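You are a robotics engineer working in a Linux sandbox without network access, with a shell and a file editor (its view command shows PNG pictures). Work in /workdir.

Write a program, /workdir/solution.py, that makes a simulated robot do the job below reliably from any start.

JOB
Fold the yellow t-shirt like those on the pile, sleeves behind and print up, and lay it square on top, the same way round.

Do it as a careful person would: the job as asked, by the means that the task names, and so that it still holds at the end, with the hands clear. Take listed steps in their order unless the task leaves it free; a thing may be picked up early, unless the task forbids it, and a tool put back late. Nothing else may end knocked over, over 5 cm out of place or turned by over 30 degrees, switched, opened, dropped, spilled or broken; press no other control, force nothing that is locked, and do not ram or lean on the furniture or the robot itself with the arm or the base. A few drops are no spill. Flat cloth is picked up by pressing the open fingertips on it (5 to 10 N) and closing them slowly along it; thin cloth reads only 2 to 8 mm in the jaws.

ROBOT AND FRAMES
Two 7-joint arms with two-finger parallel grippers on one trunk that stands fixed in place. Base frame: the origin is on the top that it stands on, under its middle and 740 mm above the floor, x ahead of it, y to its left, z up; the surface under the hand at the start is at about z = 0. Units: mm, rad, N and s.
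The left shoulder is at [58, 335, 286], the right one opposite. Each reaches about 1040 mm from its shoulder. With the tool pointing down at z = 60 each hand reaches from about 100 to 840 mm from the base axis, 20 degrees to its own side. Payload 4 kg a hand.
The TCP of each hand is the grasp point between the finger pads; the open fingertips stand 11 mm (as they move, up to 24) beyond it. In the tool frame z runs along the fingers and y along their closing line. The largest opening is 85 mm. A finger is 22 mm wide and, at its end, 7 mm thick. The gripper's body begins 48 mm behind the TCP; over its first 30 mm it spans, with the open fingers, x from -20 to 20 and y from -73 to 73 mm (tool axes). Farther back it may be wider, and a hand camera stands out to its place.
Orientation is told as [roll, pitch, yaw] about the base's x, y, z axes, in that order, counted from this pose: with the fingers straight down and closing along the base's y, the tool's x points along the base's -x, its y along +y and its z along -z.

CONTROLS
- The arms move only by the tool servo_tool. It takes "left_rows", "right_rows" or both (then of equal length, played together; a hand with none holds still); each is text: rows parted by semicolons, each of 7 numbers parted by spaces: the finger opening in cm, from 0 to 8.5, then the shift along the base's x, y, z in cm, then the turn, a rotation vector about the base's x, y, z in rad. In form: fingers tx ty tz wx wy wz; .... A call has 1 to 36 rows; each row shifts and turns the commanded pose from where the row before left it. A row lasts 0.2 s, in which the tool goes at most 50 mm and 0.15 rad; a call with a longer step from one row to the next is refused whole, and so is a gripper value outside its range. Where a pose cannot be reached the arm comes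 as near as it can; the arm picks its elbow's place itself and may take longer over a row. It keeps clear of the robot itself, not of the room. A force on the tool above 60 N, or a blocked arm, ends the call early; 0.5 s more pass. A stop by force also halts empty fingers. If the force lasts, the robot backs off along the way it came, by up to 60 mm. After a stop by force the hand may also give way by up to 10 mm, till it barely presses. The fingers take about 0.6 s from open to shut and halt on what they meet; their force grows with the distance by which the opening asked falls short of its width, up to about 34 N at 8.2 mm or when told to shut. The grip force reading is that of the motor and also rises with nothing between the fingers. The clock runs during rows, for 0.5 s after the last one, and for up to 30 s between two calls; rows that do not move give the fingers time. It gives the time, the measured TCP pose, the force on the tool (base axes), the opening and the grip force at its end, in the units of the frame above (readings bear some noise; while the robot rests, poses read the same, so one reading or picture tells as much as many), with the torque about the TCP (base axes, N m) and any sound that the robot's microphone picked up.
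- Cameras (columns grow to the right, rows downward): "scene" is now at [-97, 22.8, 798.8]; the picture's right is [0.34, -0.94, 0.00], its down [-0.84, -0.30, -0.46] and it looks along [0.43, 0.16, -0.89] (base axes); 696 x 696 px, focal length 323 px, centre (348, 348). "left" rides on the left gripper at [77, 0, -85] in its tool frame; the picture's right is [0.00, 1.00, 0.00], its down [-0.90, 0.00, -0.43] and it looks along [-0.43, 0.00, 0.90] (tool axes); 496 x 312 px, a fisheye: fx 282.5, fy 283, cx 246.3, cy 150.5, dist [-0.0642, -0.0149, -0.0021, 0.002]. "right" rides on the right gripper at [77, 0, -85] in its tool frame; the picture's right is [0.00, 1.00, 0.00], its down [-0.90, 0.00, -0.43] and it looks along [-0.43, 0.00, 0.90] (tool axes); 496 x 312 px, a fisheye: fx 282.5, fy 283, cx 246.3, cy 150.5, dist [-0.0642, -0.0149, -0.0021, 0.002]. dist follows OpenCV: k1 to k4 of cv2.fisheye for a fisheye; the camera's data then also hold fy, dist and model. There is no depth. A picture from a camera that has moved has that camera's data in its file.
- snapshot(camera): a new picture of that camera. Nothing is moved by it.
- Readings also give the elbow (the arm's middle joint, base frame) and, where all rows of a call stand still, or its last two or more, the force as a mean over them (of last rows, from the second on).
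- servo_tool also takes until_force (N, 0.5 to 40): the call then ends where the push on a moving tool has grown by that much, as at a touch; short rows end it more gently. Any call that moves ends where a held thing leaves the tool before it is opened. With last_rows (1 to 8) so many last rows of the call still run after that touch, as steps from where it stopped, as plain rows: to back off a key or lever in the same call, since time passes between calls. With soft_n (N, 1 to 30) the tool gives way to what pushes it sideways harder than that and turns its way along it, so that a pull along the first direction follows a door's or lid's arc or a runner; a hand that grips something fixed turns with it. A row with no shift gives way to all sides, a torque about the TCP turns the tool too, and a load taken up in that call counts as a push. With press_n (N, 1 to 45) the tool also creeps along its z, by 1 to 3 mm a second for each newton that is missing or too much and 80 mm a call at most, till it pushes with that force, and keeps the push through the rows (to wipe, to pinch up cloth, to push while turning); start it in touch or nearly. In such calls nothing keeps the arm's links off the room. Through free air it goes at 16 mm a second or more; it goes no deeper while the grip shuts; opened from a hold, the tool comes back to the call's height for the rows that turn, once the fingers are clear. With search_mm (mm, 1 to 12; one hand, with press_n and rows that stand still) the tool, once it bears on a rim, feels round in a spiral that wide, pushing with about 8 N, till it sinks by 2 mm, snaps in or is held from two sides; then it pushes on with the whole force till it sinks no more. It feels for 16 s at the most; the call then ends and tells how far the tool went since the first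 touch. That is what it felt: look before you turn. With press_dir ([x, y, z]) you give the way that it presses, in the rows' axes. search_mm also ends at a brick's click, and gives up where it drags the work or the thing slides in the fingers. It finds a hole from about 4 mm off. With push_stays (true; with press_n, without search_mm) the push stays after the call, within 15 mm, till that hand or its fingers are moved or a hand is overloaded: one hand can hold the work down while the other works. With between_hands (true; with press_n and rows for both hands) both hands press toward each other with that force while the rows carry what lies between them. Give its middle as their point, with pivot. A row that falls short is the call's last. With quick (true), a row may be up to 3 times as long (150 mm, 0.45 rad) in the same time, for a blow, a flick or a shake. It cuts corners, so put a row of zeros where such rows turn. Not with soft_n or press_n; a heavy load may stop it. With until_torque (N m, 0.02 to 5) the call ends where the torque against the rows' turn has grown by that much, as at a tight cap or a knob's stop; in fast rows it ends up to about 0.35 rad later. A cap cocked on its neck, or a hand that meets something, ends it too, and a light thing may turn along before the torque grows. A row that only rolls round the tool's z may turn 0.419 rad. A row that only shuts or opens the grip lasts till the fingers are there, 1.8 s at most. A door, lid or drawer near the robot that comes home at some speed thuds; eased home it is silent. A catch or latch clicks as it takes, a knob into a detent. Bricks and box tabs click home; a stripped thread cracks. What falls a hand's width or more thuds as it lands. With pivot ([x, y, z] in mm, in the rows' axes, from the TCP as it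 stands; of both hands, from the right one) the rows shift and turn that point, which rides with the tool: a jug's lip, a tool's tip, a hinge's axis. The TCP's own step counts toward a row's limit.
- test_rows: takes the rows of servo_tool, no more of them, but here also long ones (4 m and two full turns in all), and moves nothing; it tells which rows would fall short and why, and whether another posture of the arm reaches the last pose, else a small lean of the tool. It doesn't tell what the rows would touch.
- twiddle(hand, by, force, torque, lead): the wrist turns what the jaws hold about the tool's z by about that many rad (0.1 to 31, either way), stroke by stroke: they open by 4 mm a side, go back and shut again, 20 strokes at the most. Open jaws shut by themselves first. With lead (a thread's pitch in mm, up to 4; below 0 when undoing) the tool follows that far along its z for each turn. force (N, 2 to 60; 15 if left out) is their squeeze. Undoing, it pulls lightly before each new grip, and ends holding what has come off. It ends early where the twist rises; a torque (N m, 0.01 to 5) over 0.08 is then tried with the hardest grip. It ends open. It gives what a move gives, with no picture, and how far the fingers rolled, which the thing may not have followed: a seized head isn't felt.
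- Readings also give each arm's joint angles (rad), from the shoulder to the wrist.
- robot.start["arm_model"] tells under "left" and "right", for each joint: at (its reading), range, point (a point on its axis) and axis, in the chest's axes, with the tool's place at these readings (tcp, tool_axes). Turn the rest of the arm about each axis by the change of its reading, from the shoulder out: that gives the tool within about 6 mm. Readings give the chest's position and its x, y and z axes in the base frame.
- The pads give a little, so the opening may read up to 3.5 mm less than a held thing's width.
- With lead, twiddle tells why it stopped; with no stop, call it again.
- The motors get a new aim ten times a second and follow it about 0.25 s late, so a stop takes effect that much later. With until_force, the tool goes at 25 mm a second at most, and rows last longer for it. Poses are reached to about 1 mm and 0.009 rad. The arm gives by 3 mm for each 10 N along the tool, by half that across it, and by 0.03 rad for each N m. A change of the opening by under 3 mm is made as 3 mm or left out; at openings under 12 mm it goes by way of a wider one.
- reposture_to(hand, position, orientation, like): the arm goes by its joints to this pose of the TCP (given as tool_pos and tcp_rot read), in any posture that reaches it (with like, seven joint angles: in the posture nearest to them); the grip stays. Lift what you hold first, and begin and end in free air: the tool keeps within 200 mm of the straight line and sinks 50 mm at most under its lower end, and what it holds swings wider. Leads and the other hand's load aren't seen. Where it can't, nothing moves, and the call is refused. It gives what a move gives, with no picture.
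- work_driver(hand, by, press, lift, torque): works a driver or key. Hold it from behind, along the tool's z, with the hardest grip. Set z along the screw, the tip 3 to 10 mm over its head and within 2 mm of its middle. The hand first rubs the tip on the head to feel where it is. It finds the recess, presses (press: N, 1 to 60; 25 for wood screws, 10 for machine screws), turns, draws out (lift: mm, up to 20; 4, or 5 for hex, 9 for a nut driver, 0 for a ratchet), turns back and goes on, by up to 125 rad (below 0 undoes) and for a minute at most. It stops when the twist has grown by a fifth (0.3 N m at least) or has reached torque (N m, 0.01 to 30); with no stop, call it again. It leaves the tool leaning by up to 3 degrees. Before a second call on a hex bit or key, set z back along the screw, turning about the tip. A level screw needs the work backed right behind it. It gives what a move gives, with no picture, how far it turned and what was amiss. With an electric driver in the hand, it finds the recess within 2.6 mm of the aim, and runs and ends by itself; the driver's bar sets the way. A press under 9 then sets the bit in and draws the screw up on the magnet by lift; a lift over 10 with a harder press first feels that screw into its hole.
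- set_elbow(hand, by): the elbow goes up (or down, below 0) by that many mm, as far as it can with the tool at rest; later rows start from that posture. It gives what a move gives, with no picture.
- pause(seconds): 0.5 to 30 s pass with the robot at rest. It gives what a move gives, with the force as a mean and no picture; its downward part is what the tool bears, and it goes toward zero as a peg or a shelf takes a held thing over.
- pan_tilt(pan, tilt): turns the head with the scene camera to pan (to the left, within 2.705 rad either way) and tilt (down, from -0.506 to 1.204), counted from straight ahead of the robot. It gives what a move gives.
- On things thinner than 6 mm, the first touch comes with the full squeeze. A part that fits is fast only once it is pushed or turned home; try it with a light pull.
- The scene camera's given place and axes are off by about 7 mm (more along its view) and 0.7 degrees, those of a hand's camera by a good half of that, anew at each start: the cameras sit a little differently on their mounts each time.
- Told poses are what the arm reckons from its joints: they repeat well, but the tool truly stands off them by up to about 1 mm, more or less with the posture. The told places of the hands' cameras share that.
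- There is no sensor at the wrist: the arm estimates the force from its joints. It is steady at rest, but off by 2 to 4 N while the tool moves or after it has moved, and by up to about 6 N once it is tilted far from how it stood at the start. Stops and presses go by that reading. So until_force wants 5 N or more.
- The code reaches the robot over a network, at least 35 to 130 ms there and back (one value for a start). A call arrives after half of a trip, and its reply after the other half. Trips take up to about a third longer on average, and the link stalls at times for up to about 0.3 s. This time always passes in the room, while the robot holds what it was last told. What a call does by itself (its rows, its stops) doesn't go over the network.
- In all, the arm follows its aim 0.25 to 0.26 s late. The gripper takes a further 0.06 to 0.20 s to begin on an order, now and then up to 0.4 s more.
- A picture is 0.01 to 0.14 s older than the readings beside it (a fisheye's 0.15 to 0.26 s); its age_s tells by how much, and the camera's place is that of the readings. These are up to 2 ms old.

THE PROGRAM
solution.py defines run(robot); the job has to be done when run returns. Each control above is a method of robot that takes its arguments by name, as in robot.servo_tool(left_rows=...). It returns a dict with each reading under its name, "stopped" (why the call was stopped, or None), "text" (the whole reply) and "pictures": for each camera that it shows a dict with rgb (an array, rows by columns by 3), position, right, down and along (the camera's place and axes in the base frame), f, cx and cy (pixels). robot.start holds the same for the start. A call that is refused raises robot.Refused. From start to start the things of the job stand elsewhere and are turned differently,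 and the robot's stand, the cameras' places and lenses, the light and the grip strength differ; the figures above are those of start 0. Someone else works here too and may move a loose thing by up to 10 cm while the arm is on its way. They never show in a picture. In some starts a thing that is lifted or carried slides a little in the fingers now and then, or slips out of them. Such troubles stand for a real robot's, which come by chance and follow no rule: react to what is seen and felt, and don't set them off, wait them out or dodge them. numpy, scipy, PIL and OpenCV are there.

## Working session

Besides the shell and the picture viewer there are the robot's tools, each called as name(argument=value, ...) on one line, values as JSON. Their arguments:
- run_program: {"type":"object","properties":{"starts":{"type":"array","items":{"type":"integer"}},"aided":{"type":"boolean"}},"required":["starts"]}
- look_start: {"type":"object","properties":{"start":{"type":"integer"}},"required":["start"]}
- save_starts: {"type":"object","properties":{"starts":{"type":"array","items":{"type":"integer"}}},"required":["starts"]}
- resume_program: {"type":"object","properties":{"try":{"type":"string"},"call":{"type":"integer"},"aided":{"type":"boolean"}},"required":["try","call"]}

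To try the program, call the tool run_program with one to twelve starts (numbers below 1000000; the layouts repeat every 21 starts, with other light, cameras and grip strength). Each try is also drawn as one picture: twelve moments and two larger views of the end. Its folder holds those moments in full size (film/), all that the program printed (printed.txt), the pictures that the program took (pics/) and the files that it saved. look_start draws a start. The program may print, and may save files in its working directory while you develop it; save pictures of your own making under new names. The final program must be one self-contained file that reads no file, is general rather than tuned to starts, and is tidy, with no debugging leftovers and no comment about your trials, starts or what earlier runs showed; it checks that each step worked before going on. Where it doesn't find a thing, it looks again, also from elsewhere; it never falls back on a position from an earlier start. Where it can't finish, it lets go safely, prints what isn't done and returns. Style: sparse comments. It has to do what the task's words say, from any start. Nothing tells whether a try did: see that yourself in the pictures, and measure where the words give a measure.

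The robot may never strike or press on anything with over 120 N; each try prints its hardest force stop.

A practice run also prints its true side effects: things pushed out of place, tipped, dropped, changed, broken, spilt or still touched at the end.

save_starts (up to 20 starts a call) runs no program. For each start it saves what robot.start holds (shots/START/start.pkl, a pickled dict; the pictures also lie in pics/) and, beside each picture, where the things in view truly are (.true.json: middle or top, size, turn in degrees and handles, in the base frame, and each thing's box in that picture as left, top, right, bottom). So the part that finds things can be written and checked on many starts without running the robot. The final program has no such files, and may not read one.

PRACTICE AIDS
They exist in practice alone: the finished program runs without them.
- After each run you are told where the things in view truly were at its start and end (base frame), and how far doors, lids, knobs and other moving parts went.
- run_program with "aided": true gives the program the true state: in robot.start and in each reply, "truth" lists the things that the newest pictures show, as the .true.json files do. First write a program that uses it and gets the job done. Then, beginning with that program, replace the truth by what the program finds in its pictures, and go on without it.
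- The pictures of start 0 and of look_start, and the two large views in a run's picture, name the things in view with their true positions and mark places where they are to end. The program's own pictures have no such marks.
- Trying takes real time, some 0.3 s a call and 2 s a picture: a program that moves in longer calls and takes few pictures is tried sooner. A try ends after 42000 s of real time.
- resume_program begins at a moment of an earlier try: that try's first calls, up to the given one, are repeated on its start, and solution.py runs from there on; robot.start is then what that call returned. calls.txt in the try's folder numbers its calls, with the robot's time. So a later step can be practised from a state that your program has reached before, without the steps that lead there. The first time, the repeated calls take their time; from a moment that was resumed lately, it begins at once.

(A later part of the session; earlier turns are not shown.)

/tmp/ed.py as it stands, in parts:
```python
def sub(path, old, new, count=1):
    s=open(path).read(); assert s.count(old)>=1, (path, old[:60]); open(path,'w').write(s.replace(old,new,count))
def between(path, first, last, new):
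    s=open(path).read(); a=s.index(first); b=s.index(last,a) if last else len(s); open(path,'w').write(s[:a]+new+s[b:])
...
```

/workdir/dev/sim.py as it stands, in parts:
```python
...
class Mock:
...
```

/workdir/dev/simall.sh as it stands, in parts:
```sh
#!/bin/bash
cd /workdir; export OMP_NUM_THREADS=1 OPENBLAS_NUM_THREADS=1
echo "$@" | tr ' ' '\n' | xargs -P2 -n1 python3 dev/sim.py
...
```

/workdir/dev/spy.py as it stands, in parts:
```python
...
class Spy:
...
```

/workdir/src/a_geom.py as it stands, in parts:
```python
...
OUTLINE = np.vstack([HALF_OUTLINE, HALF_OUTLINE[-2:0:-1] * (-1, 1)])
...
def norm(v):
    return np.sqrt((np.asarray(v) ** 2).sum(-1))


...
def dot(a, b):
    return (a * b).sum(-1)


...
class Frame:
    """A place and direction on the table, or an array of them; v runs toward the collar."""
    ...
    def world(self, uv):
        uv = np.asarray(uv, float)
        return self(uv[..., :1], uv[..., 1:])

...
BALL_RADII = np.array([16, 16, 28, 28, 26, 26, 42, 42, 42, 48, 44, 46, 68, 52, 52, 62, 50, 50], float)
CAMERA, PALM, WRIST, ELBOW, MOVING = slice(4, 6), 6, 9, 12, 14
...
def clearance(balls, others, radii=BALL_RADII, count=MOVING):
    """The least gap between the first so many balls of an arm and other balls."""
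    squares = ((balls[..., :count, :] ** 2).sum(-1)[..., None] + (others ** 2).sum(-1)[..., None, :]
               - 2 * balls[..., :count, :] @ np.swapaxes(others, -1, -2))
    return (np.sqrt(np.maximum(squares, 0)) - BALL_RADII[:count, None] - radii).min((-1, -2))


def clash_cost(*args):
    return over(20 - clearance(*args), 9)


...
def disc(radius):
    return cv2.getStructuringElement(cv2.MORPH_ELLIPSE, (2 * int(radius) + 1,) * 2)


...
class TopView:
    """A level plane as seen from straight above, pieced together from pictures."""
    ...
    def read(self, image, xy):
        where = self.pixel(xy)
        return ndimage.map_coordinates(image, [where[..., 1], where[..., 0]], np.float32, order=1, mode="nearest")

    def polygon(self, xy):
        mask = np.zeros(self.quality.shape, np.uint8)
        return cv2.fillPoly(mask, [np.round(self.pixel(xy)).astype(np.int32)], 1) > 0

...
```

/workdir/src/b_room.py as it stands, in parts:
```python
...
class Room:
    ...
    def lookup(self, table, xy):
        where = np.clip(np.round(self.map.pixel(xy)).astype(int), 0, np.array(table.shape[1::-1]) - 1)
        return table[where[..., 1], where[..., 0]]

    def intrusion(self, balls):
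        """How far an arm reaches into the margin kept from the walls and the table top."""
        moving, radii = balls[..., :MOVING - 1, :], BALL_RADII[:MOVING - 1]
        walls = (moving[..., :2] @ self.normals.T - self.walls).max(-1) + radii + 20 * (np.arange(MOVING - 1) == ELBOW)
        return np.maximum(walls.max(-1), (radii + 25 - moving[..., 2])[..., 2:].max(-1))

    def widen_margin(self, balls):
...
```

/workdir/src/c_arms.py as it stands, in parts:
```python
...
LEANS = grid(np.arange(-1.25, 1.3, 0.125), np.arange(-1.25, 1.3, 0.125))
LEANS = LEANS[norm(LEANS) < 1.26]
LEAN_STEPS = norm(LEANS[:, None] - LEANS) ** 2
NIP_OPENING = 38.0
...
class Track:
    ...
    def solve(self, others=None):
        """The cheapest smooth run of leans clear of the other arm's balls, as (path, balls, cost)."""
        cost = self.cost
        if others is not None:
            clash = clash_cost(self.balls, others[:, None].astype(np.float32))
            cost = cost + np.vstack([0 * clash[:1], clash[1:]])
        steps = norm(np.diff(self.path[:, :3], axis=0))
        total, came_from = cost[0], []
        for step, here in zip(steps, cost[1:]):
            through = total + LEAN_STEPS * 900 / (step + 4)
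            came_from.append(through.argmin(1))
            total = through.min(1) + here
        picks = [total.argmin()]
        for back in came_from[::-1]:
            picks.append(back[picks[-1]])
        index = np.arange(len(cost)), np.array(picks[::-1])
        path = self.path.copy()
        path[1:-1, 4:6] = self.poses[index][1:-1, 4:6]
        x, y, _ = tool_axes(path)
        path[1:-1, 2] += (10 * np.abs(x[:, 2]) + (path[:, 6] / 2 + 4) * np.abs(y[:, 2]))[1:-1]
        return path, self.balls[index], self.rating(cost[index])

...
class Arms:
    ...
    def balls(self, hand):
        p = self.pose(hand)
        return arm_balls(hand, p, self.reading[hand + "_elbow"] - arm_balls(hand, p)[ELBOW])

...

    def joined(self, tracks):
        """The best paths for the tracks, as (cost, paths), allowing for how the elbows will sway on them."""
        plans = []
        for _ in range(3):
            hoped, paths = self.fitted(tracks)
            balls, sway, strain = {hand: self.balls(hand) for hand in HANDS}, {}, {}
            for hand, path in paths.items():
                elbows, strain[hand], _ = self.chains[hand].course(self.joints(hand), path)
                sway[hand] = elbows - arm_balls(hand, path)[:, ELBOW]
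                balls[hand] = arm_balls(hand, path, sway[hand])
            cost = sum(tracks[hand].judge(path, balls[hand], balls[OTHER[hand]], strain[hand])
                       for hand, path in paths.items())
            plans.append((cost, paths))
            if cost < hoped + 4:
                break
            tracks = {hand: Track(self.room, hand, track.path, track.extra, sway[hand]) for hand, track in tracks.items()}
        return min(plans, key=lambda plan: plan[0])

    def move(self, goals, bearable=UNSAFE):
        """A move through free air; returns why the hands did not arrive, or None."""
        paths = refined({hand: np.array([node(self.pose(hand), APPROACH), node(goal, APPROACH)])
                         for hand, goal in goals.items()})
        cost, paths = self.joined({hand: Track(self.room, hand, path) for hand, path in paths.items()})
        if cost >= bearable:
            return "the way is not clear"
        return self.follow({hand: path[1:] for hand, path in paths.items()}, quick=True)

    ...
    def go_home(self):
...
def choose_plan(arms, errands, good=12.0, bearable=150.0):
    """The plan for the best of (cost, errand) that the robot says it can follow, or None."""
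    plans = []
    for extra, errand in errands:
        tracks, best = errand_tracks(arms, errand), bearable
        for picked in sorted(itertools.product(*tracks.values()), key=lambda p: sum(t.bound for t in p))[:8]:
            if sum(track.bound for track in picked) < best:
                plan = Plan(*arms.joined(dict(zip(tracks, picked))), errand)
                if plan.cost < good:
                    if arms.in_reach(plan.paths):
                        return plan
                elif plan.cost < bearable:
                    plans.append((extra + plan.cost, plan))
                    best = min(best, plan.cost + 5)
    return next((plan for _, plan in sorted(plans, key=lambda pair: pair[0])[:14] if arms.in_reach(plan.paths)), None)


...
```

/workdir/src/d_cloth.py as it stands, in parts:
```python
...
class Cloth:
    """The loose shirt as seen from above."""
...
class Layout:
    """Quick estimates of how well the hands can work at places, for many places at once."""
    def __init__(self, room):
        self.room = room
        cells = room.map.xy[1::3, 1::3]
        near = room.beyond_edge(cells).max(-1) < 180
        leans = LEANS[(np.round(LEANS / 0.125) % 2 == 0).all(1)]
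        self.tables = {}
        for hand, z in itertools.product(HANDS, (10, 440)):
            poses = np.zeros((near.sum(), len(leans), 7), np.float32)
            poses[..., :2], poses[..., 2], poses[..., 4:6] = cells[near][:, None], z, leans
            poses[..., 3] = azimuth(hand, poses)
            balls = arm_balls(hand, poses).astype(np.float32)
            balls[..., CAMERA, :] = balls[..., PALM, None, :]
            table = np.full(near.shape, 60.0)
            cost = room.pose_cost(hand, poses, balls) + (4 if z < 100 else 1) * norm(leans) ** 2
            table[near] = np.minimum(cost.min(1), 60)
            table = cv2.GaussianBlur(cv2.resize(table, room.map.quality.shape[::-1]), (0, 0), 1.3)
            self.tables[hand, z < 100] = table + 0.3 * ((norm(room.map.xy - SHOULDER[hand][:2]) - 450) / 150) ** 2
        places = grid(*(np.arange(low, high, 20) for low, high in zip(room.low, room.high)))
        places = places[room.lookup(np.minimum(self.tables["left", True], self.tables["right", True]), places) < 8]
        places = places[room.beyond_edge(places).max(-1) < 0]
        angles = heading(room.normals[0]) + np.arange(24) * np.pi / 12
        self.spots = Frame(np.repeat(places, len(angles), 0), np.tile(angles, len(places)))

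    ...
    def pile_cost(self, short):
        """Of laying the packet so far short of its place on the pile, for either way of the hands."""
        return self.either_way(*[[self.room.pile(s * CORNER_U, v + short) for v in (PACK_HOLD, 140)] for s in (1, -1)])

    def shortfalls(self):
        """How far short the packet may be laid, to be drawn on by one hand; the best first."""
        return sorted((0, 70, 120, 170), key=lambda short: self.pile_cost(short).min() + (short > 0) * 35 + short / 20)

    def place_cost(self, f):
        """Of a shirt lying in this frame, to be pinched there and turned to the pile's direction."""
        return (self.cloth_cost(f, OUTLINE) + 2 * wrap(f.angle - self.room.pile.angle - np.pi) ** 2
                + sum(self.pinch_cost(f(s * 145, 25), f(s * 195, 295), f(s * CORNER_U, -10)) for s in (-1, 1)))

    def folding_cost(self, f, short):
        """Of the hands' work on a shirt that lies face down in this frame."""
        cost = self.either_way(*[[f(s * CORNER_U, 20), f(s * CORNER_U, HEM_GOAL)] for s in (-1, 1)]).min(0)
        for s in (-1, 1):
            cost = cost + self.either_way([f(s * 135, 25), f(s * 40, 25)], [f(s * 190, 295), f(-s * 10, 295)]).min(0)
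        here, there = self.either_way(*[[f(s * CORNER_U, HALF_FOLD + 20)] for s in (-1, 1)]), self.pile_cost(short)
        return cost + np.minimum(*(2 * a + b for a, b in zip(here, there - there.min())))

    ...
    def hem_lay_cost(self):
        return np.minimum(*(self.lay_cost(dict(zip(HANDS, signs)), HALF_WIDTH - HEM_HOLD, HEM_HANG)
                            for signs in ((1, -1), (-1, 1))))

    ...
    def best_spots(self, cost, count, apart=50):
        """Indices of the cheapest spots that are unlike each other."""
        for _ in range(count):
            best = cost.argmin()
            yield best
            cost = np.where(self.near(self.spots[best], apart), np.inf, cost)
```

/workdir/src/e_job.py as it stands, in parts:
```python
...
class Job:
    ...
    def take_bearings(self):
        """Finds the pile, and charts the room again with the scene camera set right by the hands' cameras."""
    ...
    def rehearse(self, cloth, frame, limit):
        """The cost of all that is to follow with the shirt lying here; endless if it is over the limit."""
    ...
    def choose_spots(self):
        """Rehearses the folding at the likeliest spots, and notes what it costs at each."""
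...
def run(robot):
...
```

```bash
cd /workdir; grep -E "SPOT|CHOSEN|== can|RESULT|!!" /tmp/m_start8/log.txt | cut -c1-200; echo; grep -E "SPOT|CHOSEN|== can|RESULT|!!" /tmp/m_start0/log.txt | cut -c1-200; cat dev/sim.py
```

```text
SPOT 15/999 [ 414. -271.] @120 short 170 place 2 2 10 0 1 cpu 44
SPOT 15/30 [414. 243.] @-120 short 170 place 4 1 6 3 2 cpu 4
SPOT 26/30 [ 329. -373.] @105 short 170 place 3 9 11 1 1 cpu 60
SPOT 19/30 [ 434. -171.] @120 short 170 place 5 2 10 1 1 cpu 38
SPOT 18/30 [434. 143.] @-120 short 170 place 6 3 6 2 1 cpu 5
SPOT 26/30 [481. 176.] @-150 short 170 place 2 17 6 1 1 cpu 27
SPOT 19/30 [524. -14.] @-180 short 170 place 1 11 6 1 1 cpu 23
SPOT 24/30 [ 481. -204.] @150 short 170 place 1 8 12 0 3 cpu 59
SPOT inf/30 [ 434. -371.] @120 short 170 place 4 14 10 1 x cpu 48
SPOT 20/30 [458.  40.] @-135 short 170 place 4 3 6 6 1 cpu 6
SPOT inf/30 [ 329. -173.] @105 short 170 place 7 4 9 0 x cpu 48
SPOT 30/30 [458. -68.] @135 short 170 place 9 4 15 0 1 cpu 49
SPOT 29/30 [329. 165.] @-105 short 170 place 7 2 6 14 0 cpu 22
SPOT inf/30 [ 389. -473.] @105 short 170 place 4 24 x cpu 20
CHOSEN cpu 461
== can 24/36 [ 418. -277.] @120 short 170 place 2 4 9 0 8 cpu 55
== RESULT 10_end fault 7.41 [-8.6  0.7] -4.0 

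SPOT inf/999 [106.  26.] @14 short 170 place 2 14 x cpu 65
SPOT inf/999 [ 88. -59.] @-31 short 170 place 2 9 x cpu 73
SPOT inf/999 [ 220. -188.] @74 short 170 place 3 3 x cpu 47
SPOT inf/999 [105. -69.] @-1 short 170 place 4 33 x cpu 74
SPOT inf/999 [155. 209.] @-61 short 170 place 4 2 x cpu 51
SPOT inf/999 [ 135. -246.] @59 short 170 place 2 2 x cpu 47
SPOT inf/999 [126.  37.] @-16 short 170 place 7 13 x cpu 68
SPOT inf/999 [220. 131.] @-76 short 170 place 6 7 x cpu 58
SPOT inf/999 [151.  26.] @-46 short 170 place 8 2 x cpu 55
SPOT inf/999 [125. 131.] @-1 short 170 place 6 19 x cpu 69
# offline mock: python3 dev/sim.py START [faceup]
import sys,os,pickle,json,copy,runpy,numpy as np,cv2
from scipy.spatial.transform import Rotation as Rot
n=int(sys.argv[1]); os.makedirs(f'/tmp/m_start{n}',exist_ok=True); os.chdir(f'/tmp/m_start{n}'); os.system('rm -f *.pkl')
M=runpy.run_path('/workdir/solution.py'); globals().update({k:v for k,v in M.items() if not k.startswith('__') and k!='n'})
PILES={8:(70,-565,-100),19:(242,-519,-90)}
def fill(poly):
    poly=np.array(poly,float); g=grid(np.arange(-300,300,2.),np.arange(-60,520,2.)); m=np.zeros((600,640),'u1'); cv2.fillPoly(m,[(poly+(320,70)).astype('i4')],1)
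    return g[m[(g[:,1]+70).astype(int),(g[:,0]+320).astype(int)]>0]
class Mock:
    class Refused(Exception): pass
    def __init__(s,n):
        s.start=pickle.load(open(f'/workdir/shots/{n%21}/start.pkl','rb')); T=json.load(open(f'/workdir/shots/{n%21}/pics/000_scene.true.json'))['things']
        s.s={k:copy.deepcopy(v) for k,v in s.start.items() if k not in('pictures','arm_model')}; s.s['text']=''
        s.a=Arms(s); s.room=Room([s.a.picture('scene',s.start)]); s.a.reading=s.s
        P=[t for t in T if 'folded' in t['name']]; x,y,yaw=PILES[n%21] if n%21 in PILES else (*max(P,key=lambda t:t['centre'][2])['centre'][:2],max(P,key=lambda t:t['centre'][2])['yaw'])
        f=Frame((x,y),np.radians(yaw+90)); s.pile=Frame(f(0,-36),f.angle)
        t=[t for t in T if 'souvenir' in t['name']][0]; c=np.array(t['centre'][:2]); s.pts=fill(np.array(t['corners'])[:,:2]-c+(0,200))+c-(0,200); s.state='heap'; s.up=n>=21; s.printat=None; s.held={}; s.ymax=0
    def paint(s):
        v=TopView((-600,-1100),(1100,1100),0,2); im=np.full(v.rgb.shape,(130,128,128),'u1')
        for k in range(4):
            if k%2 and not s.room.open[k]: im[s.room.beyond_edge(v.xy)[...,k]>0]=(90,102,90)
        b=s.room.beyond_edge(v.xy).max(-1); im[b<22]=(160,100,55); im[b<0]=(70,95,72)
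        def eye(im,c):
            for r,col in((46,(70,60,170)),(34,(230,230,230)),(20,(90,160,210)),(8,(40,40,40))): cv2.circle(im,tuple(v.pixel(c).round().astype(int)),r//2,col,-1)
        m=np.zeros(im.shape[:2],'u1'); p=v.pixel(s.pts).round().astype(int); m[p[:,1],p[:,0]]=1; m=cv2.morphologyEx(m,cv2.MORPH_CLOSE,np.ones((3,3)))>0
        top=np.zeros_like(im); top[v.polygon(s.pile.world([(-92,-74),(92,-74),(92,128),(50,146),(0,130),(-50,146),(-92,128)]))]=(215,160,60); eye(top,s.pile.origin)
        L=top if s.state=='done' else im; L[m]=(215,160,60)
        if s.printat is not None: eye(L,s.printat)
        return v,im,top
    def snapshot(s,camera):
        if camera=='scene': c=dict(s.start['pictures']['scene'])
        else:
            p=s.a.pose(camera); ax=np.array(tool_axes(p)); m=s.a.mount[camera]; c=dict(m,position=p[:3]+m['position']@ax,**{k:m[k]@ax for k in('right','down','along')})
        H,W=c['rgb'].shape[:2]; X,Y=np.meshgrid((np.arange(W)-c['cx'])/c['f'],(np.arange(H)-c['cy'])/c.get('fy',c['f'])); r=np.hypot(X,Y)+1e-9
        if camera=='scene': a=np.arctan(r)
        else: t=np.linspace(0,1.4,200); a=np.interp(r,t*(1+sum(k*t**(2*i+2) for i,k in enumerate(c['dist']))),t)
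        d=(np.sin(a)*X/r)[...,None]*c['right']+(np.sin(a)*Y/r)[...,None]*c['down']+np.cos(a)[...,None]*c['along']
        v,im,top=s.paint(); out=None
        for z,L in((3,im),(42,top)):
            px=v.pixel(np.array(c['position'][:2])+d[...,:2]*((z-c['position'][2])/np.minimum(d[...,2],-1e-3))[...,None]).astype('f4'); o=cv2.remap(L,px[...,0],px[...,1],cv2.INTER_NEAREST)
            out=o if out is None else np.where(o.any(-1,keepdims=True),o,out)
        c['rgb']=cv2.GaussianBlur(out,(0,0),.7); return dict(s.s,pictures={camera:c})
    def test_rows(s,**k):
        for h in HANDS:
            if h+'_rows' in k:
                R=np.array([[float(x) for x in r.split()] for r in k[h+'_rows'].split(';')]); assert len(R)<=36
                if norm(R[:,1:4]).sum()>400 or norm(R[:,4:]).sum()>12.5: log('  test too long'); raise s.Refused()
        return dict(text='every row is in reach')
    def ik(s,h,q):
        C=s.a.chains[h]; pos=np.array(s.s[h+'_tool_pos']); goal=(Rot.from_euler('xyz',s.s[h+'_tcp_rot']).as_matrix()@np.diag([-1,1,-1.])).T
        for k in range(8):
            P,X,T=C.place(q); m=np.r_[(pos-P[-1])/1000,np.cross(T,goal).sum(0)/2]*(1/(5-k) if k<5 else 1); J=np.c_[np.cross(X,P[-1]-P[:-1])/1000,X]
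            q=q+J@np.linalg.solve(J.T@J+1e-4*np.eye(6),m)
        s.s[h+'_joint angles']=list(q); s.s[h+'_elbow']=C.place(q)[0][3]; return q
    def reposture_to(s,hand,position,orientation,like):
        s.ik(hand,np.array(like)); s.s['time']+=1.6; return copy.deepcopy(s.s)
    def let(s):
        a={h:p for h,p in s.held.items()}; b={h:s.a.pose(h)[:2] for h in a}; A=np.array(list(a.values())); B=np.array(list(b.values())); t=unit(s.travel); s.held={}
        f=Frame(B.mean(0),heading(-t))
        if len(A)==2: f=Frame(B.mean(0),heading(perp(B[0]-B[1])*np.sign(dot(perp(B[0]-B[1]),-t))))
        if s.zmax<200:
            d=unit((A-B).mean(0)); mid=(A+B).mean((0))/2; k=(s.pts-mid)@d; s.pts=s.pts-2*np.maximum(k,0)[:,None]*d; s.state='folded'
        elif len(A)==1: s.pts=f.world(fill([(20,-26),(35,80),(100,280),(40,380),(25,430),(-25,430),(-90,300),(-25,-26)])); s.state='strip'; s.printat=None
        else:
            c=s.pts.mean(0); v=perp(A[0]-A[1]); g=Frame(A.mean(0),heading(v*np.sign(dot(v,c-A.mean(0))))); flip=np.sign(g.local(A[0])[0])!=np.sign(f.local(B[0])[0])
            if s.state=='strip': s.pts=f.world(fill([(230,-20),(230,40),(158,60),(155,320),(-155,320),(-158,60),(-230,40),(-230,-20)])); s.state='sleeves'; s.printat=f(0,60) if s.up else None
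            elif s.state in('sleeves','flat'): s.up^=bool(flip); s.pts=f.world(fill(OUTLINE)-(0,28)); s.state='flat'; s.printat=f(0,267) if s.up else None
            else: s.pts=f.world(g.local(s.pts)*(-1 if flip else 1,1)); s.state='done' if flip else 'folded'; s.printat=f(0,60) if flip else None
    def servo_tool(s,**k):
        rows={h:[[float(x) for x in r.split()] for r in k[h+'_rows'].split(';')] for h in HANDS if h+'_rows' in k}; N={len(r) for r in rows.values()}; assert len(N)==1 and max(N)<=36
        for i in range(max(N)):
            if s.held and any(rows[h][i][0]>0 for h in s.held if h in rows): s.let()
            for h in rows:
                r=rows[h][i]; q=3 if k.get('quick') else 1
                assert 0<=r[0]<=8.5 and norm(r[1:4])<=5*q and norm(r[4:])<=.15*q,r
                p0=s.a.pose(h); s.s[h+'_tool_pos']=list(np.array(s.s[h+'_tool_pos'])+np.array(r[1:4])*10)
                s.s[h+'_tcp_rot']=list((Rot.from_rotvec(r[4:])*Rot.from_euler('xyz',s.s[h+'_tcp_rot'])).as_euler('xyz'))
                p=s.a.pose(h); q=s.ik(h,s.a.joints(h)); bl=s.a.balls(h)
                w=s.room.intrusion(bl); j=joint_cost(h,p,bl)+99*((q<s.a.chains[h].limits[:,0])|(q>s.a.chains[h].limits[:,1])).any(); cl=clash_cost(bl,s.a.balls(OTHER[h]),BALL_RADII)
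                if w>15 or j>9 or cl>9: log(f'  ROWWARN {h} wall {w:.0f} joint {j:.0f} clash {cl:.0f}',p)
                if r[0]==0 and h not in s.held and norm(s.pts-p[:2]).min()<10 and p[2]<70: s.held[h]=p[:2]; s.zmax=0
                if h in s.held: s.zmax=max(s.zmax,p[2]); s.travel=p[:2]-p0[:2]
                s.s[h+'_width']=4. if h in s.held else r[0]*10
        s.s['time']=round(s.s['time']+.2*max(N)+.5,2); return copy.deepcopy(s.s)
M['run'](Mock(n))
```

```bash
cd /workdir; kill -- -$(cat /tmp/bash_jobs.1000/a1f5d64d0714/pid); sleep 1; cat build.sh; cat > dev/harn.py <<'EOF'
# python3 -i style harness: exec(open('dev/harn.py').read()); job=make(n)
import sys,os
os.environ['OMP_NUM_THREADS']='1'; os.environ['OPENBLAS_NUM_THREADS']='1'
def make(n):
    src=open('/workdir/dev/sim.py').read().replace("n=int(sys.argv[1])",f"n={n}").replace("M['run'](Mock(n))","")
    g={}; exec(src,g); globals().update({k:v for k,v in g.items() if not k.startswith('__')})
    job=Job(Spy(Mock(n))); job.take_bearings(); job.arms.go_home(); job.layout=Layout(job.room); return job
EOF
cat > /tmp/t1.py <<'EOF'
exec(open('/workdir/dev/harn.py').read())
for k in map(int,sys.argv[1:]):
    job=make(k); L=job.layout
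    print(k,job.room.pile.origin.round(),round(np.degrees(job.room.pile.angle)),[L.pile_cost(s).round() for s in (0,70,120,170)],L.shortfalls(),flush=True)
EOF
(python3 /tmp/t1.py 0 2 4 6 8 10 12 14 16 18 20 > /tmp/o1 2>&1 &  python3 /tmp/t1.py 1 3 5 7 9 11 13 15 17 19 >/tmp/o2 2>&1; wait); cat /tmp/o1 /tmp/o2 | sort -n
```

```text
#!/bin/bash
# build.sh [final] : concatenates src/*.py (+ dev/spy.py and optional extra files) into solution.py
cd /workdir
if [ "$1" = final ]; then cat src/*.py > solution.py; else cat src/*.py dev/spy.py "$@" > solution.py; fi
python3 -m py_compile solution.py && wc -l solution.py
    job=make(k); L=job.layout
  File "/tmp/t1.py", line 3, in <module>
  File "<string>", line 13, in __init__
  File "<string>", line 7, in make
0 [292. 446.] 194 [array([300., 234.]), array([217., 164.]), array([221., 186.]), array([211., 159.])] [170, 70, 120, 0]
FileNotFoundError: [Errno 2] No such file or directory: '/workdir/shots/20/start.pkl'
Traceback (most recent call last):
1 [224. -96.] 336 [array([232., 298.]), array([126., 190.]), array([123., 190.]), array([123., 191.])] [120, 70, 170, 0]
2 [212. -94.] 24 [array([218., 259.]), array([128., 177.]), array([127., 189.]), array([123., 186.])] [70, 170, 120, 0]
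3 [ 400. -458.] 77 [array([258., 226.]), array([165., 137.]), array([149., 136.]), array([142., 134.])] [70, 120, 170, 0]
4 [ 222. -254.] 358 [array([222., 290.]), array([122., 192.]), array([124., 192.]), array([128., 201.])] [70, 120, 170, 0]
5 [338. 252.] 194 [array([284., 206.]), array([195., 130.]), array([182., 131.]), array([171., 127.])] [70, 170, 120, 0]
6 [310. 296.] 198 [array([286., 214.]), array([200., 136.]), array([176., 132.]), array([168., 125.])] [170, 120, 70, 0]
7 [214. -64.] 338 [array([213., 263.]), array([125., 189.]), array([123., 189.]), array([123., 192.])] [120, 70, 170, 0]
8 [  34. -558.] 354 [array([261., 290.]), array([175., 210.]), array([153., 224.]), array([145., 228.])] [170, 120, 70, 0]
9 [ 220. -132.] 348 [array([229., 290.]), array([118., 186.]), array([120., 189.]), array([119., 185.])] [70, 120, 170, 0]
10 [ 226. -268.] 358 [array([191., 274.]), array([124., 192.]), array([125., 193.]), array([120., 200.])] [70, 170, 120, 0]
11 [184. -80.] 357 [array([235., 295.]), array([121., 187.]), array([120., 189.]), array([121., 189.])] [70, 120, 170, 0]
12 [340. 404.] 183 [array([303., 228.]), array([204., 140.]), array([220., 178.]), array([227., 183.])] [70, 120, 170, 0]
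13 [ 230. -124.] 340 [array([219., 282.]), array([122., 189.]), array([121., 190.]), array([121., 190.])] [70, 120, 170, 0]
14 [330. 370.] 169 [array([285., 234.]), array([189., 171.]), array([200., 207.]), array([205., 169.])] [70, 170, 0, 120]
15 [324. 516.] 182 [array([303., 215.]), array([214., 151.]), array([212., 163.]), array([210., 162.])] [70, 120, 170, 0]
16 [ 142. -150.] 358 [array([206., 266.]), array([128., 191.]), array([125., 190.]), array([121., 187.])] [170, 120, 70, 0]
17 [320. 414.] 201 [array([295., 223.]), array([213., 126.]), array([206., 138.]), array([196., 137.])] [70, 120, 170, 0]
18 [328. 412.] 184 [array([301., 231.]), array([205., 151.]), array([230., 188.]), array([223., 170.])] [70, 170, 120, 0]
19 [ 206. -520.] 5 [array([239., 289.]), array([139., 207.]), array([137., 204.]), array([134., 218.])] [170, 70, 120, 0]
```

```bash
cd /workdir; cat > /tmp/p.py <<'E'
exec(open('/tmp/ed.py').read())
sub(D,"""            poses[..., :2], poses[..., 2], poses[..., 4:6] = cells[near][:, None], z, leans
""","""            poses[..., :2], poses[..., 4:6] = cells[near][:, None], leans
            poses[..., 2] = np.maximum(z, room.lookup(tops, cells[near]) + 10)[:, None]
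""")
sub(D,"""        self.tables = {}
""","""        self.tables, tops = {}, cv2.dilate(room.height, disc(3))
""")
E
python3 /tmp/p.py; ./build.sh; cat /tmp/ed.py; ls shots; (python3 /tmp/t1.py 0 2 4 6 8 10 12 14 16 18 > /tmp/o1 2>&1 &  python3 /tmp/t1.py 1 3 5 7 9 11 13 15 17 19 >/tmp/o2 2>&1; wait); cat /tmp/o1 /tmp/o2 | sort -n | sed 's/array//g'
```

```text
1735 solution.py
def sub(path, old, new, count=1):
    s=open(path).read(); assert s.count(old)>=1, (path, old[:60]); open(path,'w').write(s.replace(old,new,count))
def between(path, first, last, new):
    s=open(path).read(); a=s.index(first); b=s.index(last,a) if last else len(s); open(path,'w').write(s[:a]+new+s[b:])
A,B,C,D,E=['/workdir/src/'+n+'.py' for n in('a_geom','b_room','c_arms','d_cloth','e_job')]
0
1
10
11
12
13
14
15
16
17
18
19
2
3
4
5
6
7
8
9
0 [292. 446.] 194 [([80., 13.]), ([91., 35.]), ([105.,  70.]), ([91., 37.])] [0, 70, 170, 120]
1 [224. -96.] 336 [([ 7., 70.]), ([ 6., 70.]), ([ 3., 71.]), ([ 2., 71.])] [0, 120, 70, 170]
2 [212. -94.] 24 [([12., 52.]), ([ 9., 57.]), ([ 7., 70.]), ([ 6., 70.])] [0, 70, 120, 170]
3 [ 400. -458.] 77 [([55., 22.]), ([48., 19.]), ([31., 18.]), ([25., 17.])] [0, 70, 120, 170]
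4 [ 222. -254.] 358 [([10., 73.]), ([ 6., 73.]), ([ 5., 73.]), ([ 4., 73.])] [0, 70, 120, 170]
5 [338. 252.] 194 [([72.,  5.]), ([74., 11.]), ([62., 17.]), ([55., 13.])] [0, 70, 170, 120]
6 [310. 296.] 198 [([74.,  6.]), ([80., 17.]), ([58., 14.]), ([55., 13.])] [0, 70, 120, 170]
7 [214. -64.] 338 [([ 7., 57.]), ([ 6., 70.]), ([ 4., 70.]), ([ 2., 71.])] [0, 70, 120, 170]
8 [  34. -558.] 354 [([47., 91.]), ([58., 88.]), ([ 35., 111.]), ([ 30., 117.])] [0, 170, 120, 70]
9 [ 220. -132.] 348 [([ 7., 70.]), ([ 3., 70.]), ([ 2., 71.]), ([ 1., 71.])] [0, 70, 120, 170]
10 [ 226. -268.] 358 [([10., 74.]), ([ 7., 73.]), ([ 5., 73.]), ([ 4., 74.])] [0, 70, 120, 170]
11 [184. -80.] 357 [([12., 70.]), ([ 5., 70.]), ([ 2., 70.]), ([ 1., 70.])] [0, 70, 120, 170]
12 [340. 404.] 183 [([78., 13.]), ([81., 24.]), ([102.,  61.]), ([108.,  66.])] [0, 70, 120, 170]
13 [ 230. -124.] 340 [([ 7., 70.]), ([ 3., 70.]), ([ 2., 71.]), ([ 2., 71.])] [0, 70, 120, 170]
14 [330. 370.] 169 [([66., 19.]), ([69., 46.]), ([82., 90.]), ([88., 55.])] [0, 70, 170, 120]
15 [324. 516.] 182 [([84., 22.]), ([90., 32.]), ([95., 47.]), ([93., 48.])] [0, 70, 120, 170]
16 [ 142. -150.] 358 [([15., 71.]), ([ 9., 71.]), ([ 6., 71.]), ([ 4., 71.])] [0, 120, 70, 170]
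17 [320. 414.] 201 [([78.,  6.]), ([92., 11.]), ([88., 23.]), ([79., 21.])] [0, 70, 120, 170]
18 [328. 412.] 184 [([78., 14.]), ([83., 29.]), ([112.,  69.]), ([105.,  52.])] [0, 70, 170, 120]
19 [ 206. -520.] 5 [([32., 86.]), ([24., 89.]), ([21., 87.]), ([19., 91.])] [0, 120, 170, 70]
```

```bash
cd /workdir; cat > /tmp/t2.py <<'EOF'
exec(open('/workdir/dev/harn.py').read())
import cProfile,pstats
job=make(1); L=job.layout
view=TopView(job.room.low,job.room.high,0,1.25)
frames=Frame(L.spots(0,-20),L.spots.angle); rough=L.hem_lay_cost()+L.place_cost(frames)+L.folding_cost(frames,0)
def go():
    for i in L.best_spots(rough,3,90):
        shirt=Cloth(view,view.polygon(frames[i].world(OUTLINE))); print(job.rehearse(shirt,frames[i],999),rough[i])
cProfile.run('go()','/tmp/prof'); pstats.Stats('/tmp/prof').sort_stats('cumtime').print_stats(32)
EOF
python3 /tmp/t2.py 2>&1 | cut -c1-150; grep "== can" /tmp/m_start1/log.txt
```

```text
39.61137771430479 27.768127899848338
45.98181629903317 30.8586059557561
13.393786141959419 32.021915361324915
Sun Jan  3 12:33:11 2027    /tmp/prof

         13426038 function calls (13425375 primitive calls) in 105.216 seconds

   Ordered by: cumulative time
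   List reduced from 364 to 32 due to restriction <32>

   ncalls  tottime  percall  cumtime  percall filename:lineno(function)
        1    0.000    0.000  105.217  105.217 {built-in method builtins.exec}
        1    0.000    0.000  105.217  105.217 <string>:1(<module>)
        1    0.000    0.000  105.217  105.217 /tmp/t2.py:6(go)
    132/3    0.038    0.000  105.106   35.035 /workdir/solution.py:1659(g)
        3    0.001    0.000  105.100   35.033 /workdir/solution.py:1493(rehearse)
       12    0.004    0.000  104.765    8.730 /workdir/solution.py:849(choose_plan)
       81    0.034    0.000   87.610    1.082 /workdir/solution.py:729(joined)
     2652    0.131    0.000   52.344    0.020 /workdir/solution.py:180(clash_cost)
     3000   41.745    0.014   52.216    0.017 /workdir/solution.py:173(clearance)
      174    0.040    0.000   43.564    0.250 /workdir/solution.py:715(fitted)
     1044   11.113    0.011   43.523    0.042 /workdir/solution.py:570(solve)
      456    0.306    0.001   40.657    0.089 /workdir/solution.py:548(__init__)
      804    0.170    0.000   36.121    0.045 /workdir/solution.py:561(node_costs)
      804    0.436    0.001   35.467    0.044 /workdir/solution.py:464(pose_cost)
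   275033   19.177    0.000   19.177    0.000 {method 'reduce' of 'numpy.ufunc' objects}
      348    2.181    0.006   18.760    0.054 /workdir/solution.py:199(course)
       18    0.033    0.002   16.800    0.933 /workdir/solution.py:816(errand_tracks)
    36779    0.109    0.000    7.463    0.000 {method 'min' of 'numpy.ndarray' objects}
     1152    3.059    0.003    7.401    0.006 /workdir/solution.py:452(intrusion)
   143244    0.169    0.000    7.143    0.000 {method 'sum' of 'numpy.ndarray' objects}
    46372    0.075    0.000    4.932    0.000 {method 'max' of 'numpy.ndarray' objects}
     1848    1.339    0.001    4.440    0.002 /workdir/solution.py:145(arm_balls)
    38243    2.273    0.000    3.649    0.000 /workdir/solution.py:192(place)
    14766    0.656    0.000    3.391    0.000 /workdir/solution.py:136(tool_axes)
    68307    0.604    0.000    2.168    0.000 /workdir/solution.py:44(norm)
    35001    1.890    0.000    1.890    0.000 {method 'argmin' of 'numpy.ndarray' objects}


== can 40/999 [474. 401.] @-121 short 0 place 5 21 10 4 0 cpu 45
== can 46/999 [329. 443.] @-106 short 0 place 8 20 16 2 1 cpu 54
== can 13/999 [541.  93.] @149 short 0 place 1 4 5 3 0 cpu 6
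```

```bash
cd /workdir; cat > /tmp/p.py <<'E'
exec(open('/tmp/ed.py').read())
sub(A,"""    return np.sqrt((np.asarray(v) ** 2).sum(-1))
""","""    return np.sqrt(dot(v, v))
""")
sub(A,"""    return (a * b).sum(-1)
""","""    return np.einsum("...i,...i", a, b)
""")
between(A,"    squares = ((balls","def clash_cost",'''    own = np.ascontiguousarray(np.moveaxis(balls[..., :count, :], (-1, -2), (0, 1)), np.float32)
    gaps = np.inf
    for centre, radius in zip(np.moveaxis(np.float32(others), (-2, -1), (0, 1)), np.float32(radii)):
        gaps = np.minimum(gaps, np.sqrt(sum((a - b) ** 2 for a, b in zip(own, centre))) - radius)
    return (gaps.T - BALL_RADII[:count]).T.min(0)


''')
sub(B,"""        moving, radii = balls[..., :MOVING - 1, :], BALL_RADII[:MOVING - 1]
        walls = (moving[..., :2] @ self.normals.T - self.walls).max(-1) + radii + 20 * (np.arange(MOVING - 1) == ELBOW)
        return np.maximum(walls.max(-1), (radii + 25 - moving[..., 2])[..., 2:].max(-1))
""","""        (x, y, z), radii = np.moveaxis(balls[..., :MOVING - 1, :], -1, 0), BALL_RADII[:MOVING - 1]
        walls = np.max([x * a + y * b - wall for (a, b), wall in zip(self.normals, self.walls)], 0)
        return np.maximum((walls + radii + 20 * (np.arange(MOVING - 1) == ELBOW)).max(-1), (radii + 25 - z)[..., 2:].max(-1))
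""")
sub(C,"""    def joined(self, tracks):""","""    def joined(self, tracks, bearable):""")
sub(C,"if cost < hoped + 4:","if cost < hoped + 4 or hoped > bearable + 10:")
sub(C,"for hand, path in paths.items()})\n        if cost >= bearable","for hand, path in paths.items()}, bearable)\n        if cost >= bearable")
sub(C,"arms.joined(dict(zip(tracks, picked)))","arms.joined(dict(zip(tracks, picked)), best)")
E
python3 /tmp/p.py; ./build.sh; python3 /tmp/t2.py 2>&1 | cut -c1-150 | head -30; grep "== can" /tmp/m_start1/log.txt
```

```text
1737 solution.py
39.61137781271716 27.7681279059853
45.981812252755006 30.858605968304488
13.393785755650674 32.02191539493517
Sun Jan  3 12:34:53 2027    /tmp/prof

         12114985 function calls (12098230 primitive calls) in 55.909 seconds

   Ordered by: cumulative time
   List reduced from 366 to 32 due to restriction <32>

   ncalls  tottime  percall  cumtime  percall filename:lineno(function)
        1    0.000    0.000   55.910   55.910 {built-in method builtins.exec}
        1    0.000    0.000   55.910   55.910 <string>:1(<module>)
        1    0.000    0.000   55.910   55.910 /tmp/t2.py:6(go)
    132/3    0.005    0.000   55.807   18.602 /workdir/solution.py:1661(g)
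        3    0.001    0.000   55.800   18.600 /workdir/solution.py:1495(rehearse)
       12    0.003    0.000   55.491    4.624 /workdir/solution.py:851(choose_plan)
       81    0.027    0.000   48.082    0.594 /workdir/solution.py:731(joined)
      149    0.036    0.000   22.715    0.152 /workdir/solution.py:717(fitted)
      894    9.559    0.011   22.678    0.025 /workdir/solution.py:572(solve)
      298    1.946    0.007   16.727    0.056 /workdir/solution.py:201(course)
     2544    2.913    0.001   14.224    0.006 /workdir/solution.py:173(clearance)
     2246    0.046    0.000   14.165    0.006 /workdir/solution.py:182(clash_cost)
      378    0.246    0.001   14.089    0.037 /workdir/solution.py:550(__init__)
      676    0.143    0.000   10.977    0.016 /workdir/solution.py:563(node_costs)
      676    0.386    0.001   10.630    0.016 /workdir/solution.py:466(pose_cost)
34377/18273    2.766    0.000    9.956    0.001 {built-in method builtins.sum}
       18    0.030    0.002    7.042    0.391 /workdir/solution.py:818(errand_tracks)
   134496    6.670    0.000    6.670    0.000 /workdir/solution.py:178(<genexpr>)
== can 40/999 [474. 401.] @-121 short 0 place 5 21 10 4 0 cpu 24
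== can 46/999 [329. 443.] @-106 short 0 place 8 20 16 2 1 cpu 28
== can 13/999 [541.  93.] @149 short 0 place 1 4 5 3 0 cpu 4
```

```bash
cd /workdir; cat > /tmp/p.py <<'E'
exec(open('/tmp/ed.py').read())
sub(C,"LEAN_STEPS = norm(LEANS[:, None] - LEANS) ** 2","LEAN_STEPS = np.float32(norm(LEANS[:, None] - LEANS) ** 2)")
sub(C,"""            through = total + LEAN_STEPS * 900 / (step + 4)
            came_from.append(through.argmin(1))
            total = through.min(1) + here
""","""            through = np.float32(total - total.min()) + LEAN_STEPS * np.float32(900 / (step + 4))
            came_from.append(through.argmin(1))
            total = through[np.arange(len(LEANS)), came_from[-1]] + here
""")
E
python3 /tmp/p.py; ./build.sh; cat > /tmp/t3.py <<'EOF'
exec(open('/workdir/dev/harn.py').read())
for k in map(int,sys.argv[1:]):
    job=make(k)
    try: job.choose_spots()
    except Stuck as e: print(k,e)
EOF
(timeout 560 python3 /tmp/t3.py 0 15 16 > /tmp/o1 2>&1 &  timeout 560 python3 /tmp/t3.py 8 19 3 >/tmp/o2 2>&1; wait); cat /tmp/o1 /tmp/o2; for s in 0 15 16 8 19 3; do echo "-- $s"; grep -E "SPOT|CHOSEN" /tmp/m_start$s/log.txt; done
```

```text
1737 solution.py
-- 0
SPOT 19/999 [106.  26.] @14 short 0 place 2 14 2 1 0 cpu 9
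SPOT 19/34 [ 88. -59.] @-31 short 0 place 2 9 5 1 2 cpu 17
SPOT 16/34 [ 220. -188.] @74 short 0 place 3 3 4 1 5 cpu 9
SPOT inf/31 [105. -69.] @-1 short 0 place 4 x cpu 4
SPOT 18/31 [155. 209.] @-61 short 0 place 4 2 7 4 1 cpu 3
SPOT 16/31 [ 135. -246.] @59 short 0 place 2 2 3 1 7 cpu 15
SPOT 23/31 [126.  37.] @-16 short 0 place 7 13 2 0 0 cpu 6
SPOT 20/31 [220. 131.] @-76 short 0 place 6 7 3 4 1 cpu 3
SPOT inf/31 [125. 131.] @-1 short 0 place 6 19 3 1 x cpu 6
SPOT 15/31 [151.  26.] @-46 short 0 place 8 2 3 1 1 cpu 3
SPOT 19/30 [240. 271.] @-76 short 0 place 9 3 3 3 1 cpu 4
SPOT inf/30 [ 126. -174.] @14 short 0 place 5 x cpu 4
SPOT 27/30 [128. -79.] @29 short 0 place 7 16 3 1 1 cpu 8
SPOT 16/30 [ 240. -288.] @74 short 0 place 6 4 3 1 2 cpu 11
CHOSEN cpu 106
-- 15
SPOT 22/999 [97. 29.] @15 short 0 place 3 16 3 1 0 cpu 10
SPOT 26/37 [ 97. -21.] @-15 short 0 place 3 19 3 0 1 cpu 7
SPOT 19/37 [ 146. -223.] @60 short 0 place 3 2 7 1 6 cpu 8
SPOT 14/34 [146. 231.] @-60 short 0 place 3 2 3 4 1 cpu 3
SPOT 18/29 [ 231. -165.] @75 short 0 place 6 3 7 1 1 cpu 3
SPOT 17/29 [231. 173.] @-75 short 0 place 7 5 3 1 1 cpu 2
SPOT inf/29 [117. -71.] @15 short 0 place 7 x cpu 4
SPOT 26/29 [117.  79.] @-15 short 0 place 8 14 3 1 1 cpu 5
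SPOT 25/29 [142.  -0.] @45 short 0 place 8 7 7 1 3 cpu 5
SPOT 22/29 [ 231. -285.] @75 short 0 place 7 5 6 1 4 cpu 12
SPOT inf/29 [ 117. -171.] @15 short 0 place 5 x cpu 3
SPOT 21/29 [117. 179.] @-15 short 0 place 5 11 3 1 1 cpu 6
SPOT 27/29 [162.  48.] @-45 short 0 place 13 6 5 3 1 cpu 14
SPOT 25/29 [ 361. -185.] @105 short 0 place 8 1 7 0 8 cpu 26
CHOSEN cpu 112
-- 16
SPOT 41/999 [329. 399.] @-104 short 0 place 4 20 14 1 1 cpu 17
SPOT 38/56 [434. 377.] @-119 short 0 place 4 15 15 3 1 cpu 15
SPOT 26/53 [459. -14.] @136 short 0 place 6 5 14 0 1 cpu 16
SPOT inf/41 [389. 479.] @-104 short 0 place 4 27 x cpu 12
SPOT inf/41 [284. 500.] @-89 short 0 place 6 23 x cpu 11
SPOT 29/41 [502.  90.] @151 short 0 place 5 6 15 3 1 cpu 15
SPOT 33/41 [524. 215.] @166 short 0 place 4 10 12 6 1 cpu 18
SPOT inf/41 [184. 480.] @-89 short 0 place 21 18 x cpu 3
SPOT inf/41 [502. 290.] @-149 short 0 place 18 9 13 x cpu 13
SPOT 40/41 [544. 340.] @-179 short 0 place 7 9 13 9 2 cpu 19
SPOT inf/41 [422. 370.] @-149 short 0 place 19 5 x cpu 4
SPOT 29/41 [410.  21.] @106 short 0 place 5 4 15 3 2 cpu 9
SPOT inf/41 [279. 399.] @-74 short 0 place 15 10 x cpu 10
SPOT inf/41 [ 455. -117.] @121 short 0 place 44 x cpu 1
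CHOSEN cpu 168
-- 8
SPOT inf/999 [ 414. -271.] @120 short 0 place 2 2 x cpu 24
SPOT inf/999 [414. 243.] @-120 short 0 place 4 1 x cpu 25
SPOT inf/999 [ 329. -373.] @105 short 0 place 3 39 x cpu 30
SPOT inf/999 [ 434. -171.] @120 short 0 place 5 2 x cpu 26
SPOT inf/999 [434. 143.] @-120 short 0 place 6 3 x cpu 24
SPOT inf/999 [481. 176.] @-150 short 0 place 2 17 x cpu 36
SPOT inf/999 [524. -14.] @-180 short 0 place 1 11 x cpu 27
SPOT inf/999 [ 481. -204.] @150 short 0 place 1 8 x cpu 28
SPOT inf/999 [ 434. -371.] @120 short 0 place 4 14 x cpu 29
SPOT inf/999 [458.  40.] @-135 short 0 place 4 3 x cpu 23
SPOT inf/999 [ 329. -173.] @105 short 0 place 7 4 x cpu 24
SPOT inf/999 [458. -68.] @135 short 0 place 9 4 x cpu 27
SPOT inf/999 [329. 165.] @-105 short 0 place 7 2 x cpu 25
SPOT inf/999 [ 389. -473.] @105 short 0 place 4 27 x cpu 29
SPOT 16/999 [ 414. -271.] @120 short 170 place 2 2 11 0 1 cpu 14
SPOT 15/31 [414. 243.] @-120 short 170 place 4 1 6 3 2 cpu 2
SPOT 23/30 [ 329. -373.] @105 short 170 place 3 9 9 1 1 cpu 15
SPOT 19/30 [ 434. -171.] @120 short 170 place 5 2 10 1 1 cpu 15
SPOT 18/30 [434. 143.] @-120 short 170 place 6 3 6 2 1 cpu 2
SPOT 26/30 [481. 176.] @-150 short 170 place 2 17 6 1 1 cpu 10
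SPOT 18/30 [524. -14.] @-180 short 170 place 1 11 5 1 1 cpu 11
SPOT 24/30 [ 481. -204.] @150 short 170 place 1 8 12 0 3 cpu 21
SPOT inf/30 [ 434. -371.] @120 short 170 place 4 14 10 1 x cpu 13
SPOT 20/30 [458.  40.] @-135 short 170 place 4 3 6 6 1 cpu 3
SPOT inf/30 [ 329. -173.] @105 short 170 place 7 4 10 0 x cpu 21
SPOT 30/30 [458. -68.] @135 short 170 place 9 4 15 0 1 cpu 21
SPOT 29/30 [329. 165.] @-105 short 170 place 7 2 6 14 0 cpu 10
-- 19
-- 3
```

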